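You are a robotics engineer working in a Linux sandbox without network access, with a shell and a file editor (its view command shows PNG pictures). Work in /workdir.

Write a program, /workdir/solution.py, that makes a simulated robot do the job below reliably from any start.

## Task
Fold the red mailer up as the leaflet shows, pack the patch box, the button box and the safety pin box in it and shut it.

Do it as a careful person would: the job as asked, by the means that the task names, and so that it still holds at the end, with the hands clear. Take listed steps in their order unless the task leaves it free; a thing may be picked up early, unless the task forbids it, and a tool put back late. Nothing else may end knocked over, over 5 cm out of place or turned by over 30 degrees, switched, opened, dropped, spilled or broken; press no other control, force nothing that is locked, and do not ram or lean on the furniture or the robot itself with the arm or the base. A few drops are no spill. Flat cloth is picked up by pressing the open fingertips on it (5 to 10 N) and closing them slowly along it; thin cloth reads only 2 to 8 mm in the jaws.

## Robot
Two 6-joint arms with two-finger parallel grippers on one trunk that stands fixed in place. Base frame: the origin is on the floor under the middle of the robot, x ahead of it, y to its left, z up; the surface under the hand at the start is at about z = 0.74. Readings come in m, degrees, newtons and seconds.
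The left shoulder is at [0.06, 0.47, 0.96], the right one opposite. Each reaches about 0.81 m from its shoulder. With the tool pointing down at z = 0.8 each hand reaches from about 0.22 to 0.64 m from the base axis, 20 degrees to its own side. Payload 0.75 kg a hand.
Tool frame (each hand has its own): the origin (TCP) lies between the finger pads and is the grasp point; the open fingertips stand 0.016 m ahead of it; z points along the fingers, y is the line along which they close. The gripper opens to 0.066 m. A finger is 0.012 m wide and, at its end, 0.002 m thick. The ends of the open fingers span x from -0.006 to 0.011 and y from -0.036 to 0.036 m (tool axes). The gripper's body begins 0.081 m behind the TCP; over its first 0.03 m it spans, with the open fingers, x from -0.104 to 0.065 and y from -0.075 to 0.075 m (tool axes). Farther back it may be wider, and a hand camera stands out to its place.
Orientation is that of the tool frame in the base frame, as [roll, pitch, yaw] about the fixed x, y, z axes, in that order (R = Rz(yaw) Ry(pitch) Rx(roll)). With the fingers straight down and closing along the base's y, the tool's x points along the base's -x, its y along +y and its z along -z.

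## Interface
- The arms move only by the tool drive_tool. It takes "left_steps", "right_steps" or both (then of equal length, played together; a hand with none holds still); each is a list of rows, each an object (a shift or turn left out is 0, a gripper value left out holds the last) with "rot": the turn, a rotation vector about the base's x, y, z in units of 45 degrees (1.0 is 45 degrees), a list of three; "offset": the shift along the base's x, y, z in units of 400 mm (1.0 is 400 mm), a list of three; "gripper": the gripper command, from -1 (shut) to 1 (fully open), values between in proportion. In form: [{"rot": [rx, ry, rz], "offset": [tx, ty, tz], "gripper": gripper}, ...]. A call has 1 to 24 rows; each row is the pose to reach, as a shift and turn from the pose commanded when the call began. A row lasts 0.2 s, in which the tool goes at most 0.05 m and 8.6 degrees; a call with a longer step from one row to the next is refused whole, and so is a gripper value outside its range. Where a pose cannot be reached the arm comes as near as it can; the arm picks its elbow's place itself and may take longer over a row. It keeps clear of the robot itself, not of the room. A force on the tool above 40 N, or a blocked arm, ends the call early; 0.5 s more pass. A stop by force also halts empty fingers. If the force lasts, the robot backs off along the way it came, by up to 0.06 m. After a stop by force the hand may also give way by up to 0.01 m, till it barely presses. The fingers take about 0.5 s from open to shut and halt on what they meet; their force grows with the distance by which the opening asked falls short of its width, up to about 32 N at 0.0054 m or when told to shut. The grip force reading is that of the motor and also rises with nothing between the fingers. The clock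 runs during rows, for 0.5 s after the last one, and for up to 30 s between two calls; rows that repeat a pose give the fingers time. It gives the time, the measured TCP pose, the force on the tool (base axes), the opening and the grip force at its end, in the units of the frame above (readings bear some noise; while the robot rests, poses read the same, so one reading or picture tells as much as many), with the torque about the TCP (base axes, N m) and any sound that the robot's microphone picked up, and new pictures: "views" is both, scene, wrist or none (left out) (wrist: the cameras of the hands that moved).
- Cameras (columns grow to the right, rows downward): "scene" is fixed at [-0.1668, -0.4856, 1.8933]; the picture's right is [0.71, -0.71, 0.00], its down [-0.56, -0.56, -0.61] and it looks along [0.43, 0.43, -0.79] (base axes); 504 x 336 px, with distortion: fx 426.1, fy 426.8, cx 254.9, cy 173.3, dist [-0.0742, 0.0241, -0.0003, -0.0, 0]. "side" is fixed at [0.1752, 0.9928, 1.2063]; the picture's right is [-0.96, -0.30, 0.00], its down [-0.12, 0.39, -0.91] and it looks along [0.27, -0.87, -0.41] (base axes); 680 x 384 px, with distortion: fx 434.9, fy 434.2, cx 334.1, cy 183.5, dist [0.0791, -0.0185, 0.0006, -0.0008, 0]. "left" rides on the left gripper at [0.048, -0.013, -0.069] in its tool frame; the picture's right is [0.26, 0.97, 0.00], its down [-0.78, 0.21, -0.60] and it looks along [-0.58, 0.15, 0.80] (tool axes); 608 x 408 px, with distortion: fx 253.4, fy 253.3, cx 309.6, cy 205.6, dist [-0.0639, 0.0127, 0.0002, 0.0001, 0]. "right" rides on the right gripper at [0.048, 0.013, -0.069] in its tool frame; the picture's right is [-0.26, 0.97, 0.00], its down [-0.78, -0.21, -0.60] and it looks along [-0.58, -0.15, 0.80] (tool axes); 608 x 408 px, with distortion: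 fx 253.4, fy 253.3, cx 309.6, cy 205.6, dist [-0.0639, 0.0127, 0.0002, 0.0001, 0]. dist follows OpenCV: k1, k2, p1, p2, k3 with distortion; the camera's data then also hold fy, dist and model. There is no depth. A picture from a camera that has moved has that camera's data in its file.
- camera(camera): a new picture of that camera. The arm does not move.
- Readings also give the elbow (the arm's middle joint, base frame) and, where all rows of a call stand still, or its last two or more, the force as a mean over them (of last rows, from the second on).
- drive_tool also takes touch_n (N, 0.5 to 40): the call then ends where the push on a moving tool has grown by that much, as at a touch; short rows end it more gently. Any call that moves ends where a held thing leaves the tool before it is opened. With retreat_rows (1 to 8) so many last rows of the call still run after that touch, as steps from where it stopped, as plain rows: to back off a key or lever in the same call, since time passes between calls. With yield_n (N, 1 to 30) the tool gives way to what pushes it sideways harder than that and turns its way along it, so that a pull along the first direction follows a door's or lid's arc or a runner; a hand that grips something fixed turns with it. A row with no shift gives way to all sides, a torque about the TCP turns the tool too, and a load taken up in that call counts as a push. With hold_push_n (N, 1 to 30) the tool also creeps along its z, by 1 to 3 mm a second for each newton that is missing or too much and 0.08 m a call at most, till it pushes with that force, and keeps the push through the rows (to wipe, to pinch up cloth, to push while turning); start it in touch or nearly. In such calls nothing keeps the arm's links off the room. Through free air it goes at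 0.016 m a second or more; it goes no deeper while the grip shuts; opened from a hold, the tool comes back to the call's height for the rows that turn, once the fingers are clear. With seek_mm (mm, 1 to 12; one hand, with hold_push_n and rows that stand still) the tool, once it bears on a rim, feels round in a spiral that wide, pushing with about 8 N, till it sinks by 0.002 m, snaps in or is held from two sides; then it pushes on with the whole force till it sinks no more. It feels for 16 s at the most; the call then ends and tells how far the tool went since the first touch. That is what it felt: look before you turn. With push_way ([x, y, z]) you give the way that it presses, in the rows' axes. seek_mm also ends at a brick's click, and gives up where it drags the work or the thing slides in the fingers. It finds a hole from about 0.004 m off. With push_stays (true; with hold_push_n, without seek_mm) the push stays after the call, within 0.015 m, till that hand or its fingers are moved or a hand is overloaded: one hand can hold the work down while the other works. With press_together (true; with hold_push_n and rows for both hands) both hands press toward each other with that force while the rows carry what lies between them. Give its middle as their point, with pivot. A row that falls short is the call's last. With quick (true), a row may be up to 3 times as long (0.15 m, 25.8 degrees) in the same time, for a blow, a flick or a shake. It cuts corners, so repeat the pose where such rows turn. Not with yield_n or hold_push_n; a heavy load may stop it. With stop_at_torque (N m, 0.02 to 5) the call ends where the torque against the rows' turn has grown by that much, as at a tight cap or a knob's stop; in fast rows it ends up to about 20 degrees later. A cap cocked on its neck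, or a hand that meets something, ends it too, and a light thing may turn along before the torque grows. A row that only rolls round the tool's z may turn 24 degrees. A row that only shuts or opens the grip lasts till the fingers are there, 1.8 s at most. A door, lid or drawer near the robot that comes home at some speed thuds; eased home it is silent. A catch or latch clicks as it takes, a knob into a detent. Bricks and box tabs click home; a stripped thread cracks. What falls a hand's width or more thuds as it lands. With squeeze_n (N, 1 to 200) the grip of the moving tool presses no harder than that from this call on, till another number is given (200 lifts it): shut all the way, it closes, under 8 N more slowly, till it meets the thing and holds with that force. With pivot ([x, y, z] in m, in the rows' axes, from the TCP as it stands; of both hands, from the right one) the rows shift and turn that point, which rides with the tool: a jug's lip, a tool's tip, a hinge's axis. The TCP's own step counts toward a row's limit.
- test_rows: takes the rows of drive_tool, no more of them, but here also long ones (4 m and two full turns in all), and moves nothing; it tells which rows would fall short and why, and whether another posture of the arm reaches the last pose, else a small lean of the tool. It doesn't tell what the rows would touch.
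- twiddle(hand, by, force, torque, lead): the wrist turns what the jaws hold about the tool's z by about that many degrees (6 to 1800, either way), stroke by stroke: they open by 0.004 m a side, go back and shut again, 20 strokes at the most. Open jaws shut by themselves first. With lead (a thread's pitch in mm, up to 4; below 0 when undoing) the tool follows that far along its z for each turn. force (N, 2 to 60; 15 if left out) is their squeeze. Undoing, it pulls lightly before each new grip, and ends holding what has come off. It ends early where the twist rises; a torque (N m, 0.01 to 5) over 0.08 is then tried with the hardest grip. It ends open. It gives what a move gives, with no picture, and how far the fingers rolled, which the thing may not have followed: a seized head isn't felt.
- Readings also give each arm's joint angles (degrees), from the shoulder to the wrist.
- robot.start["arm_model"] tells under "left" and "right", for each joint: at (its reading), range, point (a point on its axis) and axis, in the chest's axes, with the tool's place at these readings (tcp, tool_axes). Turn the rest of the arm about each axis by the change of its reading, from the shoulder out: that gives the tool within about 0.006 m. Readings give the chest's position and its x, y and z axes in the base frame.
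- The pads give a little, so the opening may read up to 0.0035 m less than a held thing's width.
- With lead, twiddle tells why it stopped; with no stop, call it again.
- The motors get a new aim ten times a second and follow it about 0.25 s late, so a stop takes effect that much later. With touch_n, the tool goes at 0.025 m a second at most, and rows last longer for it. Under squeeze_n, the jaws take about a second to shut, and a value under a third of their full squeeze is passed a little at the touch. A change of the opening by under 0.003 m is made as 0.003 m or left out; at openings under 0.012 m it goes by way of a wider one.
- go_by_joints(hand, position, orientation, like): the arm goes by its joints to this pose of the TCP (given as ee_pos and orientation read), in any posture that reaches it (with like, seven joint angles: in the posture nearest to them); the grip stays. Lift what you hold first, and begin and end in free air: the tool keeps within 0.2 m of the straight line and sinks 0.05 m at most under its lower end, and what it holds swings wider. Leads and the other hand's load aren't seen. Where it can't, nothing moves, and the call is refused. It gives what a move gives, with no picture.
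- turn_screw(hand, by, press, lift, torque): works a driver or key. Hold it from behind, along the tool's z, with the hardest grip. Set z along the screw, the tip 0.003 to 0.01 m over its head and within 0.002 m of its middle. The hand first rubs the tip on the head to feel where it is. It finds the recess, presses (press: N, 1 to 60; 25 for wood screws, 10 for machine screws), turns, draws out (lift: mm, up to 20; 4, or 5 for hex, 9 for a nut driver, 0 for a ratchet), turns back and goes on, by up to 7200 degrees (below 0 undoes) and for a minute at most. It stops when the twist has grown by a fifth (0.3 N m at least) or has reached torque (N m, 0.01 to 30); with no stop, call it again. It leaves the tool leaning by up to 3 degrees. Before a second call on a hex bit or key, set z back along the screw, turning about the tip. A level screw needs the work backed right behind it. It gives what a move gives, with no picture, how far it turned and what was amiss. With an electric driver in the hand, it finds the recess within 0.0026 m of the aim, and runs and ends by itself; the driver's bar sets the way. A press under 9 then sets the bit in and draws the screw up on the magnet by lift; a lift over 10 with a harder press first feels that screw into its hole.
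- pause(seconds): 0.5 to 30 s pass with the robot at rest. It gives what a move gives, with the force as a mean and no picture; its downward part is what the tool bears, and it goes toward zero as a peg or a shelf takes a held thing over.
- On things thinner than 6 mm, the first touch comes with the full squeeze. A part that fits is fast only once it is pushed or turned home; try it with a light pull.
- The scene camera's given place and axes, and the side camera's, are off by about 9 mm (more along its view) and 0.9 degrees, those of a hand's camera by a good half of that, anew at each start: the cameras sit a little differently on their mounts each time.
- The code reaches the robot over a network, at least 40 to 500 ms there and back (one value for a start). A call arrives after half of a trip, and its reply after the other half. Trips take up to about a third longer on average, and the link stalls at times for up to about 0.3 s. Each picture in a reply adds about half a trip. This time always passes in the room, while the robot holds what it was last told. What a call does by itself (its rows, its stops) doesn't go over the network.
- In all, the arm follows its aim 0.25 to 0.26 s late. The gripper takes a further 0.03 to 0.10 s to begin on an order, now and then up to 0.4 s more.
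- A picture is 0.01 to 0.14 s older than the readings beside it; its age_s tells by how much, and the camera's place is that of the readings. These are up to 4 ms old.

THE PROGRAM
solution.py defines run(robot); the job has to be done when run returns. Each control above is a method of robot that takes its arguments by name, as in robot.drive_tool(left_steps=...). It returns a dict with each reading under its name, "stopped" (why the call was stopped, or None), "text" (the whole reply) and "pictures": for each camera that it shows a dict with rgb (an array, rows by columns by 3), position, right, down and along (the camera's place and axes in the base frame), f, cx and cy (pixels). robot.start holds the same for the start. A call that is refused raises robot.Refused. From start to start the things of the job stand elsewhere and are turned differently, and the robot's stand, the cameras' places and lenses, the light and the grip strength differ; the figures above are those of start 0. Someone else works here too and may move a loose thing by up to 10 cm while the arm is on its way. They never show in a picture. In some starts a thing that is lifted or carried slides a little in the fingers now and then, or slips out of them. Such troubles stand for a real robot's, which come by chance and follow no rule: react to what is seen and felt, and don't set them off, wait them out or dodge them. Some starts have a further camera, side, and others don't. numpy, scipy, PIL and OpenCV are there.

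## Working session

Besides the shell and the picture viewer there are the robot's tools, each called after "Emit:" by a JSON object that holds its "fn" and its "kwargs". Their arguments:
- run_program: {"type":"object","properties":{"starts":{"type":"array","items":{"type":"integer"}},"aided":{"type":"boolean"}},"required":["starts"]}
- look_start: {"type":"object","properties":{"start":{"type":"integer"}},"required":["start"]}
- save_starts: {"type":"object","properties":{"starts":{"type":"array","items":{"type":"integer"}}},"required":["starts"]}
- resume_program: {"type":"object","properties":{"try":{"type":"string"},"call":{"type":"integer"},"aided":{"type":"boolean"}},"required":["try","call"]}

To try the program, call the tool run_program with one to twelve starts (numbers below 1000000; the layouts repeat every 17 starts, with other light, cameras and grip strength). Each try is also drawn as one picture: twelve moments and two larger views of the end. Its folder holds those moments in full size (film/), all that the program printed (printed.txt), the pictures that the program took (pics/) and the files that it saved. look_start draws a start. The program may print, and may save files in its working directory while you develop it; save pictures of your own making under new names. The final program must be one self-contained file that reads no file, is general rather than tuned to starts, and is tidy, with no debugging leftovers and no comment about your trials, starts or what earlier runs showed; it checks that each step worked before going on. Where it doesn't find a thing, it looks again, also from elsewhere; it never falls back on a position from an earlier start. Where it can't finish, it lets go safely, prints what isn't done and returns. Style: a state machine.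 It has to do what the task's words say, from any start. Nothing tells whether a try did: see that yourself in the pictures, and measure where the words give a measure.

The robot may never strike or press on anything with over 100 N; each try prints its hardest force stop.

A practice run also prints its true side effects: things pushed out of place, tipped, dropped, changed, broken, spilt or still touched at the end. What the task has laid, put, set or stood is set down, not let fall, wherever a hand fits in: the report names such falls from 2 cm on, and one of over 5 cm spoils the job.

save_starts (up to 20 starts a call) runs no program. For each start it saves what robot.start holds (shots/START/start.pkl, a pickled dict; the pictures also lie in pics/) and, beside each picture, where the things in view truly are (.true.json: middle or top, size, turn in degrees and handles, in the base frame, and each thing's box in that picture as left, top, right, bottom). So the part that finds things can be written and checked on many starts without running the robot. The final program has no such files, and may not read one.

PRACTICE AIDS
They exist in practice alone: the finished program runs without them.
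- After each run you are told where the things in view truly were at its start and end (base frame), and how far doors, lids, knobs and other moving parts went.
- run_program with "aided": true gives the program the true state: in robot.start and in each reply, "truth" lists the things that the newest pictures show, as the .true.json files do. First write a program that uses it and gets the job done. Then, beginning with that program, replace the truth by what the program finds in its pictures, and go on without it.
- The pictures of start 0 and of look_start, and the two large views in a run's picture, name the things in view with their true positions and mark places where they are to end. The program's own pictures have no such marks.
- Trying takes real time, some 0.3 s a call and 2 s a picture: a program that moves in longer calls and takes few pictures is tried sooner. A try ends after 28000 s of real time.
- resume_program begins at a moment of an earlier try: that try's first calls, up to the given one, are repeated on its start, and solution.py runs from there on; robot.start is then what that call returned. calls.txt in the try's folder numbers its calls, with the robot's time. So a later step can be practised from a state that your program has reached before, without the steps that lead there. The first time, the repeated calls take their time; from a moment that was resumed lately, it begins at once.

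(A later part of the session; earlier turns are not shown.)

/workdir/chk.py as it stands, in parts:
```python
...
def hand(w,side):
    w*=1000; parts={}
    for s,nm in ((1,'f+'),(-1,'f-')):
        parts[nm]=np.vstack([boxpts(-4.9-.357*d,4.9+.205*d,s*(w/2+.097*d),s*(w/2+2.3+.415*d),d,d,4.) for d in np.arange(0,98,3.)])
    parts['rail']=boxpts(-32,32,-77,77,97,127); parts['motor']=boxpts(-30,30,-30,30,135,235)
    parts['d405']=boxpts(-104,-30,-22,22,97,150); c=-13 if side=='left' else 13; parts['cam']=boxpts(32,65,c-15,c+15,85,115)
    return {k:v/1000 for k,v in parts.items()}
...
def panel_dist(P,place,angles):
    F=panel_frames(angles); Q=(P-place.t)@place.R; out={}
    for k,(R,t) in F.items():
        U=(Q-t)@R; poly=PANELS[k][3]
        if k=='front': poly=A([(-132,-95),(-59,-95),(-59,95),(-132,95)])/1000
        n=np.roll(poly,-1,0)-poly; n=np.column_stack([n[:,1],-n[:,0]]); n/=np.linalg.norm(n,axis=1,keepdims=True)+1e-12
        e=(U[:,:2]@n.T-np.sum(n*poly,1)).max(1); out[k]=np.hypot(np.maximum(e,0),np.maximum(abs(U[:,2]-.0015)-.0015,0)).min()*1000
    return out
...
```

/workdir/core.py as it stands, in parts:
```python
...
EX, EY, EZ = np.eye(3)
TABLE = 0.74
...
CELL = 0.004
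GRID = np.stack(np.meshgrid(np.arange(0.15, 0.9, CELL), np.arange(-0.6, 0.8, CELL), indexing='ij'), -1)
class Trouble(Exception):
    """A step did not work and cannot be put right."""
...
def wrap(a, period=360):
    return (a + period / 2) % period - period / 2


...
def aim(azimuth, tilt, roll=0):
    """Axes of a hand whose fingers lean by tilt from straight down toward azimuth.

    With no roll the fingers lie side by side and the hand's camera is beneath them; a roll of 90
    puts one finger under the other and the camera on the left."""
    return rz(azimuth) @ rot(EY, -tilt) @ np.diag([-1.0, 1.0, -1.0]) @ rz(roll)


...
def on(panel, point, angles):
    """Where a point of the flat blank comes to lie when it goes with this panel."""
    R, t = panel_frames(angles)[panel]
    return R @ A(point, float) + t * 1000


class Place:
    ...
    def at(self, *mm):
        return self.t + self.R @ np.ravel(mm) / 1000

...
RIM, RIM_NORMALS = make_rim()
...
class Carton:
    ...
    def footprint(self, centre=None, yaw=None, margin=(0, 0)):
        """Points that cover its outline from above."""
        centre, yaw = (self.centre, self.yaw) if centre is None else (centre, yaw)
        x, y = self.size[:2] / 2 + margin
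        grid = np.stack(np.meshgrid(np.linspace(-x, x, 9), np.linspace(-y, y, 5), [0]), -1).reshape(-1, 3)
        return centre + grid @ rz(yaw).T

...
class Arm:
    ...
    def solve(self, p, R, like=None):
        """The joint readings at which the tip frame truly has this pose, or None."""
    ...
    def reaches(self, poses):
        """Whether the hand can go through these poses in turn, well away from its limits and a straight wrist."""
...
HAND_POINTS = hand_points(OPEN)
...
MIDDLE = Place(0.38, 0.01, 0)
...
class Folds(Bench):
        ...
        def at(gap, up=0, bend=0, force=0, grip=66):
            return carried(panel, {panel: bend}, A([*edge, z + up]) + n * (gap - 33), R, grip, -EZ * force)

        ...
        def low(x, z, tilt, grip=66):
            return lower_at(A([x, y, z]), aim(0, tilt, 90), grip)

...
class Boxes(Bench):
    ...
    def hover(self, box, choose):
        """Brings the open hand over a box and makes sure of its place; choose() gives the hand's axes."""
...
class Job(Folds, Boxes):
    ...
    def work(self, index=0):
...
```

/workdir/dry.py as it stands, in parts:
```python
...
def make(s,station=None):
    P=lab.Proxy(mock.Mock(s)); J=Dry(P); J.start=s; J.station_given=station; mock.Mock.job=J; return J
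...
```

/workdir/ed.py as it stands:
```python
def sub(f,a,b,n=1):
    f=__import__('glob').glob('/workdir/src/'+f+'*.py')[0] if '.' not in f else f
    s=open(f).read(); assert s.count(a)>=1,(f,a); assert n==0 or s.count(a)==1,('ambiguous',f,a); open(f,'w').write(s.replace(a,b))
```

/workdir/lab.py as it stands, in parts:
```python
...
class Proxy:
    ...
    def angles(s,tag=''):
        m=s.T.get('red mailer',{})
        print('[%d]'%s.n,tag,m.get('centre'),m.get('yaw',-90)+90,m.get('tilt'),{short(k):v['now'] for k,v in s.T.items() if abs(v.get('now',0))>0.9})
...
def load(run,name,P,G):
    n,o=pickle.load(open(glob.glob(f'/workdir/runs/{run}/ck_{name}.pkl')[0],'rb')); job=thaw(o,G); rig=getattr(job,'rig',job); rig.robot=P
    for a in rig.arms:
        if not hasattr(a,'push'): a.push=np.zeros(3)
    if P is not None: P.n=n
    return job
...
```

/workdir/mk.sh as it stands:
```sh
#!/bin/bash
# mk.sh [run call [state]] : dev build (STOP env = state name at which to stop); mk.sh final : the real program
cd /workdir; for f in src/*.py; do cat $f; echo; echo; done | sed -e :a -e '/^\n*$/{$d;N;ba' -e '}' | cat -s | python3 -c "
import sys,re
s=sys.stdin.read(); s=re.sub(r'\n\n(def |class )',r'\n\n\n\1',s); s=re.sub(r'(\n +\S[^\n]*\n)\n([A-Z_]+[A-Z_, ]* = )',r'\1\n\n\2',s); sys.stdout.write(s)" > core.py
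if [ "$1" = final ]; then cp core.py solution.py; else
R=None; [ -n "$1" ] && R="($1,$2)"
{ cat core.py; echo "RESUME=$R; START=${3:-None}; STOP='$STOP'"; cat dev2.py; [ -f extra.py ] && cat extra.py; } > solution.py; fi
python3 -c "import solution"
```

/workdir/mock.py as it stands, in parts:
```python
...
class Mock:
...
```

```bash
cd /workdir && cat > t4.py <<'E'
from core import *
import chk
pl=MIDDLE; s=1
H=chk.hand(0,'left')
def ev(a,tilt,roll,k=1,r0=47,up=0):
    wall='back' if k>0 else 'front'; ear='l'+wall[0]+'e'; out={}
    for back,lid in ((77,-13),(85,-13),(90,-8),(85,-20),(86,3)):
        az=np.interp(a,(0,90,155),(-100,-88,-80) if k>0 else (-87,-88,-96))
        p=on(ear,(k*73,95+np.interp(a,(30,100),(r0,36)),-3),{ear:a,wall:85})+EZ*up; R=aim(az,tilt,roll)
        P=np.vstack([v for n,v in H.items() if n[0]!='f'])@R.T+pl.at(p)
        d=chk.panel_dist(P,pl,dict(back=back,lid=lid,front=85,**{ear:a}))
        out['w']=min(out.get('w',99),d['lw'],d['lid'],d['tuck']); out['z']=(P[:,2].min()-TABLE)*1000
    return '%3.0f/%2.0f'%(out['w'],out['z'])
for a,up in ((-34,3),(-12,1),(0,0),(30,0),(60,0),(90,0),(120,0),(157,0)):
    for tilt in (50,56): print(a,tilt,[ev(a,tilt,roll,up=up) for roll in (-45,-30,-15,0,15,30,45)])
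E
python3 t4.py
```

```text
-34 50 [' 10/19', '  4/27', '  0/22', '  0/21', '  0/17', '  1/17', ' 13/19']
-34 56 [' 23/ 6', ' 10/15', '  4/11', '  3/ 9', '  4/ 5', ' 10/ 5', ' 22/ 6']
-12 50 [' 15/19', '  0/26', '  0/21', '  0/20', '  0/16', ' 16/16', '  8/19']
-12 56 [' 24/ 6', '  7/15', '  8/10', '  7/ 9', ' 11/ 5', ' 25/ 4', ' 21/ 6']
0 50 ['  8/18', '  0/26', '  0/21', '  0/20', '  2/16', ' 20/16', ' 11/18']
0 56 [' 18/ 5', '  9/14', ' 10/10', '  9/ 9', ' 13/ 5', ' 31/ 4', ' 22/ 5']
30 50 ['  0/20', '  0/28', '  0/23', '  0/22', ' 22/18', ' 13/18', ' 10/20']
30 56 [' 11/ 7', '  8/17', '  8/12', '  7/11', ' 27/ 7', ' 25/ 6', ' 22/ 7']
60 50 ['  0/22', '  0/29', '  0/25', ' 15/23', '  9/19', '  2/19', '  0/22']
60 56 ['  0/ 9', '  0/18', '  0/13', ' 15/12', ' 19/ 8', ' 11/ 8', '  7/ 9']
90 50 ['  0/22', '  0/29', '  0/25', ' 11/24', '  0/20', '  0/20', '  0/22']
90 56 ['  0/ 9', '  0/18', '  0/14', ' 20/12', '  5/ 8', '  0/ 8', '  0/ 9']
120 50 ['  0/22', '  0/29', '  0/25', '  0/23', '  0/19', '  0/19', '  0/22']
120 56 ['  0/ 9', '  0/18', '  0/13', ' 11/12', '  0/ 8', '  0/ 8', '  0/ 9']
157 50 ['  0/20', '  0/28', '  0/23', '  0/22', '  0/18', '  0/18', '  0/20']
157 56 ['  0/ 7', '  0/16', '  0/12', '  1/11', '  0/ 7', '  0/ 6', '  0/ 7']
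```

```bash
cd /workdir && python3 - <<'E'
from ed import sub
sub('e_',"""            return point + EZ * np.interp(a, (-32, 0), (3, 0)), aim(s * azimuth, np.interp(a, (0, 60), (50, 56)))

        first = min(self.angles[ear], 85) - 22
""","""            early = np.interp(a, (25, 55, 85), (1, 0.3, 0))
            return point + EZ * 5 * early, aim(s * azimuth, 56 - 6 * early, s * 38 * early * (k > 0))

        first = min(self.angles[ear], 85) - 20
""")
sub('e_',"for a in (0, 30, 60, 90, 115, 140, 157) if a > first","for a in (0, 25, 55, 85, 115, 140, 157) if a > first")
E
./mk.sh; python3 dry.py 1 2>&1 | cut -c1-200 | sed -n '1,/lift the wing/p;/fold the left back/,/lean/p;/pack the patch/,/tuck/p;/sim time/p;/Gave/p'
python3 - <<'E'
import pickle,numpy as np
L=pickle.load(open('/workdir/v/low.pkl','rb')); D={}
for t,P in L: D.setdefault(t,[]).append(P)
for t,Ps in D.items():
    P=(np.vstack(Ps)-[.38,.01,.74])*1000
    for zz in (18,24):
        Q=P[(P[:,1]<-175)&(P[:,2]<zz)]
        if len(Q): print(t,zz,Q.min(0).round(),Q.max(0).round())
E
```

```text
find the blank
   sights [7, 5]
find the boxes
   station 0.43 0.18 33
set the button box aside
    set the button box aside [ 550. -200.  748.] 0 True
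set the patch box aside
    set the patch box aside [ 540. -280.  748.] 0 True
set the safety pin box aside
      ~ drive R.q2=65
      ~ drive R.q2=67
    set the safety pin box aside [454.6 -17.2 748. ] -81 False
set the safety pin box aside
      ~ drive R.rail-stand=3
    set the safety pin box aside [ 270. -260.  748.] -90 True
slide the blank
measure the blank
lift the wing
fold the left back ear
      ~ jump L.q7=162
      ~ drive L.q7=164
      ~ drive L.rail:lw=2 L.cam-table=11 L.cam:lo=8 L.cam:lt=8 L.q7=172
      ~ drive L.rail:lw=2 L.cam-table=11 L.cam:lo=8 L.cam:lt=8
fold the right front ear
      ~ drive hands=22
      ~ drive L.d405:front=8 L.cam:lbe=0 hands=24
      ~ drive hands=22
      ~ drive R.q7=161
      ~ drive R.rail:rfe=6 R.cam-table=10 R.cam:ro=7 R.cam:rt=7 R.cam:ri=7 R.q7=161
      ~ drive R.cam-table=11 R.cam:ri=8
fold the right back ear
      ~ jump R.q7=160
      ~ drive R.q7=161
      ~ drive R.rail:rw=2 R.cam-table=11 R.cam:ro=8 R.cam:rt=8 R.q7=170
      ~ drive R.rail:rw=2 R.cam-table=11 R.cam:ro=8 R.cam:rt=8
lean the lid back
pack the patch box
      ~ jump R.d405-leaflet=11
      ~ drive R.d405-leaflet=0
      ~ drive R.d405-leaflet=0
      ~ drive R.d405:rw=4
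      ~ drive hands=19
      ~ drive hands=15
      ~ drive hands=21
stow the patch box
      ~ drive hands=21
stow the patch box
pack the button box
stow the button box
stow the button box
pack the safety pin box
      ~ drive R.f+-stand=12
      ~ drive R.f+-stand=5 R.rail-stand=4
      ~ drive R.rail-stand=12
stow the safety pin box
fold the tuck flap
sim time 875 calls 339
fold the right front ear 18 [ -60. -230.   11.] [ -22. -175.   18.]
fold the right front ear 24 [-121. -240.   11.] [ -22. -175.   24.]
fold the right back ear 18 [ -11. -240.   11.] [  47. -175.   18.]
fold the right back ear 24 [ -12. -250.   11.] [ 130. -175.   24.]
lift the right edge 18 [ -22. -271.  -10.] [   7. -175.   18.]
lift the right edge 24 [ -24. -274.  -10.] [   9. -175.   24.]
raise the right wall 18 [ -49. -310.    4.] [  -9. -232.   18.]
raise the right wall 24 [ -57. -336.    4.] [  -4. -224.   24.]
```

```bash
cd /workdir && python3 - <<'E'
from ed import sub
sub('e_',"(-100, -88, -80) if k > 0","(-92, -88, -80) if k > 0")
sub('e_',"s * 38 * early","s * 32 * early")
sub('c_','''        """Whether the hand can go through these poses in turn, well away from its limits and a straight wrist."""
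        q = None
        for p, R, *_ in poses:
            q = self.solve(p, R, q)
            if q is None or q[1] > 64 or q[2] < 28 or abs(q[4]) < 12 or abs(q[5]) > 168:
                return False
''','''        """Whether the hand can go through these poses in turn, away from its limits, the stand and the leaflet."""
        q = None
        for p, R, *_ in poses:
            q = self.solve(p, R, q)
            if q is None or q[1] > 64 or q[2] < 28 or abs(q[4]) < 12 or abs(q[5]) > 166:
                return False
            x, _, z = (p + HAND_POINTS @ R.T).T
            if np.any((x < 0.2) & (z < 0.845)) or np.any(x > 0.61 + 0.3 * (z - TABLE)):
                return False
''')
sub('f_',"""        for azimuth in (yaw, yaw + 180):
            R = aim(azimuth, 10, 180)
            poses = [(centre + EZ * up, R) for up in (-0.003, 0.04)]
            if self.right""","""        for azimuth in sorted((wrap(yaw), wrap(yaw + 180)), key=lambda a: abs(a + 40)):
            R = aim(azimuth, 10, 180)
            poses = [(centre + EZ * up, R) for up in (-0.003, 0.04)]
            if abs(azimuth) < 165 and self.right""")
sub('f_',"""        R = self.hover(box, lambda R=next((R for p, R in poses if self.right.reaches([(p, R)])), None): R)
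        if R is None:
""","""        R = self.hover(box, lambda: next((R for R in (aim(azimuth, tilt) for tilt in (25, 35, 45))
                                          if self.right.reaches([(box.centre + EZ * up, R) for up in (0, 0.07)])), None))
        if R is None:
""")
sub('f_',"""        poses = ((box.centre + EZ * 0.04, aim(azimuth, tilt)) for tilt in (20, 30, 40, 50))
""","")
E
./mk.sh; cat > t5.py <<'E'
import dry,mock,sys,time
from core import *
mock.Mock.quiet=True
class Q(dry.Dry):
    loud=False
    def bring_to_station(self): raise Trouble('')
    def finish(self): pass
dry.Dry=Q; ims=[]
for s in range(17):
    print(s); J=dry.make(s); t=time.time(); J.work(); im=np.dstack([J.free*120]*3).astype('uint8')
    def put(P,c):
        i,j=np.round((P[:,:2]-GRID[0,0])/CELL).astype(int).T; im[np.clip(i,0,im.shape[0]-1),np.clip(j,0,im.shape[1]-1)]=c
    put(RIM@J.station.R.T+J.station.t,(0,0,255))
    for b in J.cartons: put(b.footprint(),(0,255,255))
    ims.append(im[::-1,::-1])
ims+=[ims[0]*0]*3; cv2.imwrite('v/a.png',np.vstack([np.hstack(ims[i:i+4]) for i in range(0,20,4)]))
E
time python3 t5.py | grep -v "Not done: slide" | tr -s ' ' | sed 's/set the//;s/box aside//;s/Not done.*//' | tr '\n' ' ' | sed 's/ \([0-9]\+\)  s/\n\1 s/g'
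```

```text
0  sights [7, 6]  station 0.44 0.165 29   button  [ 470. -330. 748.] 0 True   patch  [ 550. -300. 748.] -90 True   safety pin  [ 550. -210. 748.] 0 True
1 sights [7, 5]  station 0.43 0.18 33   button  [ 550. -200. 748.] 0 True   patch  [ 540. -280. 748.] 0 True   safety pin  [454.6 -17.2 748. ] -81 False   safety pin  [ 280. -260. 748.] -90 True
2 station 0.44 0.165 29   button  [ 550. -220. 748.] 0 True   patch  [ 550. -300. 748.] 0 True   safety pin  [ 460. -330. 748.] 0 True
3 station 0.42 0.18 37 Gave up: there is no room to  boxes aside. 
4 station 0.44 0.165 29 Gave up: there is no room to  boxes aside. 
5 station 0.44 0.165 29   button  [ 550. -220. 748.] 0 True   patch  [ 550. -300. 748.] 0 True   safety pin  [ 460. -320. 748.] 0 True
6 station 0.43 0.18 33   button  [ 550. -220. 748.] 0 True   patch  [ 550. -300. 748.] 0 True   safety pin  [ 460. -330. 748.] 0 True
7 station 0.44 0.165 29   button  [ 550. -220. 748.] 0 True   patch  [ 550. -300. 748.] 0 True   safety pin  [485.8 -97.5 748. ] -77 False   safety pin  [ 460. -320. 748.] 0 True
8 station 0.44 0.165 29   button  [ 550. -220. 748.] 0 True   patch  [ 550. -300. 748.] 0 True   safety pin  [ 460. -330. 748.] 0 True
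9 station 0.43 0.18 33   button  [ 550. -220. 748.] 0 True   patch  [ 550. -300. 748.] 0 True   safety pin  [ 460. -330. 748.] 0 True
10 station 0.44 0.165 29   button  [ 550. -220. 748.] 0 True   patch  [ 550. -300. 748.] 0 True   safety pin  [ 460. -330. 748.] 0 True
11 station 0.44 0.165 29   button  [ 470. -330. 748.] 0 True   patch  [ 550. -300. 748.] -90 True   safety pin  [ 550. -210. 748.] 0 True
12 station 0.44 0.165 29   button  [ 550. -220. 748.] 0 True   patch  [ 550. -300. 748.] 0 True   safety pin  [ 460. -330. 748.] 0 True
13 station 0.44 0.165 29   button  [ 550. -220. 748.] 0 True   patch  [ 550. -300. 748.] 0 True   safety pin  [453.6 -93.5 748. ] -58 False   safety pin  [ 460. -320. 748.] 0 True
14 station 0.42 0.18 37 Gave up: there is no room to  boxes aside. 
15 station 0.41 0.19 41   button  [ 550. -220. 748.] 0 True   patch  [ 550. -300. 748.] 0 True   safety pin  [ 460. -330. 748.] 0 True
16 station 0.43 0.18 33   button  [ 550. -220. 748.] 0 True   patch  [ 550. -300. 748.] 0 True   safety pin  [491.3 -65.1 748. ] 89 False   safety pin  [ 460. -330. 748.] 0 True 
real	1m14.561s
user	1m14.536s
sys	0m0.213s
```

View /workdir/v/a.png

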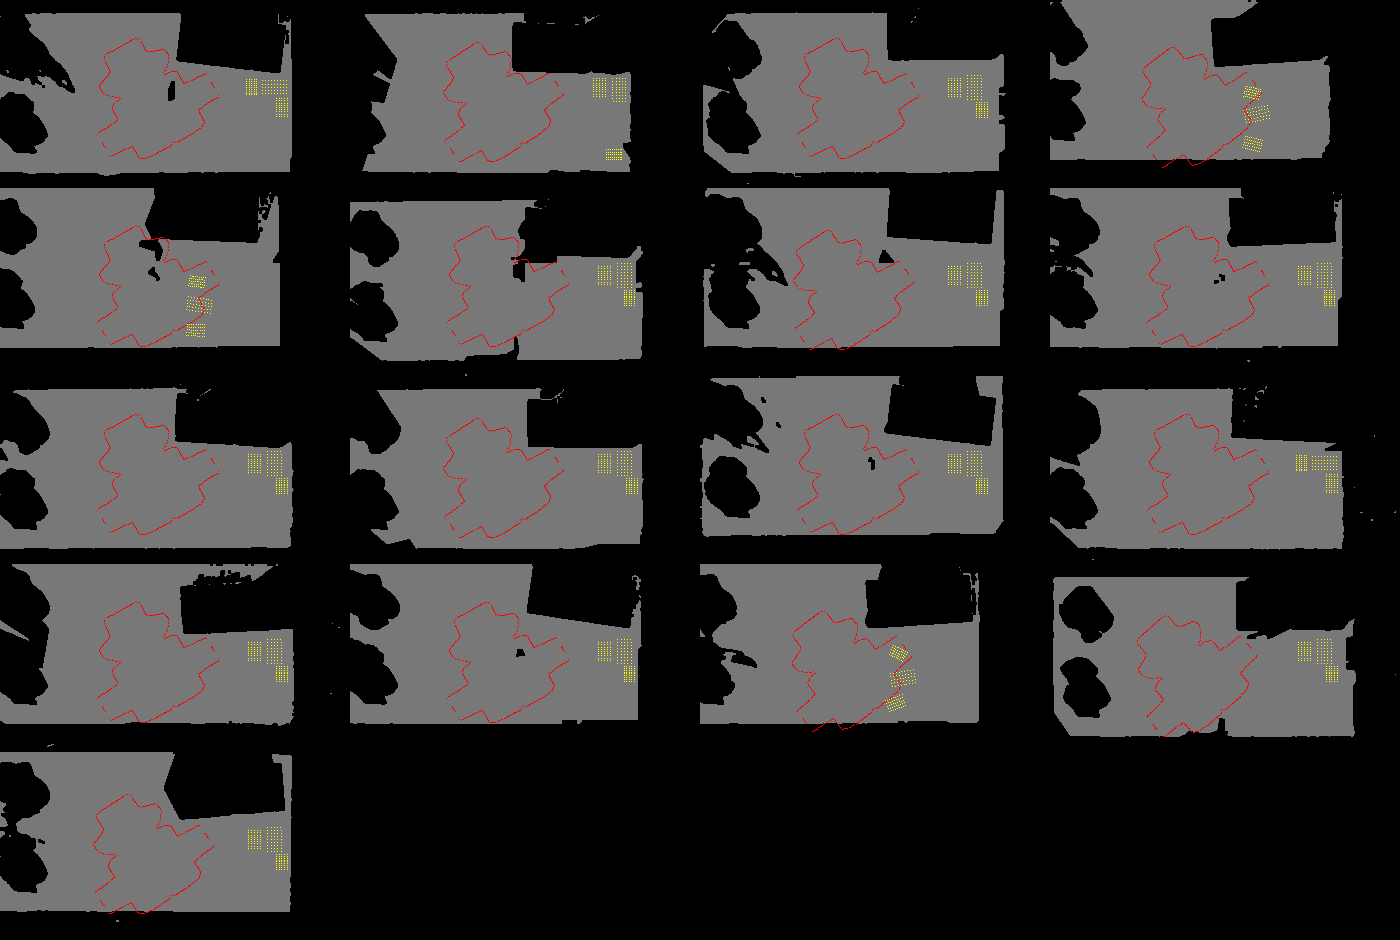

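```bash
cd /workdir && ls && wc -l src/* && cat mk.sh
```

```text
__pycache__
b.sh
body.py
body_keep.py
chk.py
core.py
dev.py
dev2.py
dry.py
dry.sh
ds.py
ed.py
exp_cal.py
exp_job.py
keep_front.py
kin.py
lab.py
lib0.py
mk.sh
mock.py
old
pics
probe.py
runs
sheet.py
shots
solution.py
src
start0
t1.py
t10.py
t11.py
t12.py
t2.py
t3.py
t4.py
t5.py
t6.py
t7.py
t8.py
t9.py
up.py
v
vis.py
  158 src/a_geometry.py
  210 src/b1_vision.py
  245 src/b2_models.py
  318 src/c_arm.py
  196 src/d_bench.py
  386 src/e_folds.py
  235 src/f_boxes.py
   80 src/g_job.py
 1828 total
#!/bin/bash
# mk.sh [run call [state]] : dev build (STOP env = state name at which to stop); mk.sh final : the real program
cd /workdir; for f in src/*.py; do cat $f; echo; echo; done | sed -e :a -e '/^\n*$/{$d;N;ba' -e '}' | cat -s | python3 -c "
import sys,re
s=sys.stdin.read(); s=re.sub(r'\n\n(def |class )',r'\n\n\n\1',s); s=re.sub(r'(\n +\S[^\n]*\n)\n([A-Z_]+[A-Z_, ]* = )',r'\1\n\n\2',s); sys.stdout.write(s)" > core.py
if [ "$1" = final ]; then cp core.py solution.py; else
R=None; [ -n "$1" ] && R="($1,$2)"
{ cat core.py; echo "RESUME=$R; START=${3:-None}; STOP='$STOP'"; cat dev2.py; [ -f extra.py ] && cat extra.py; } > solution.py; fi
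python3 -c "import solution"
```

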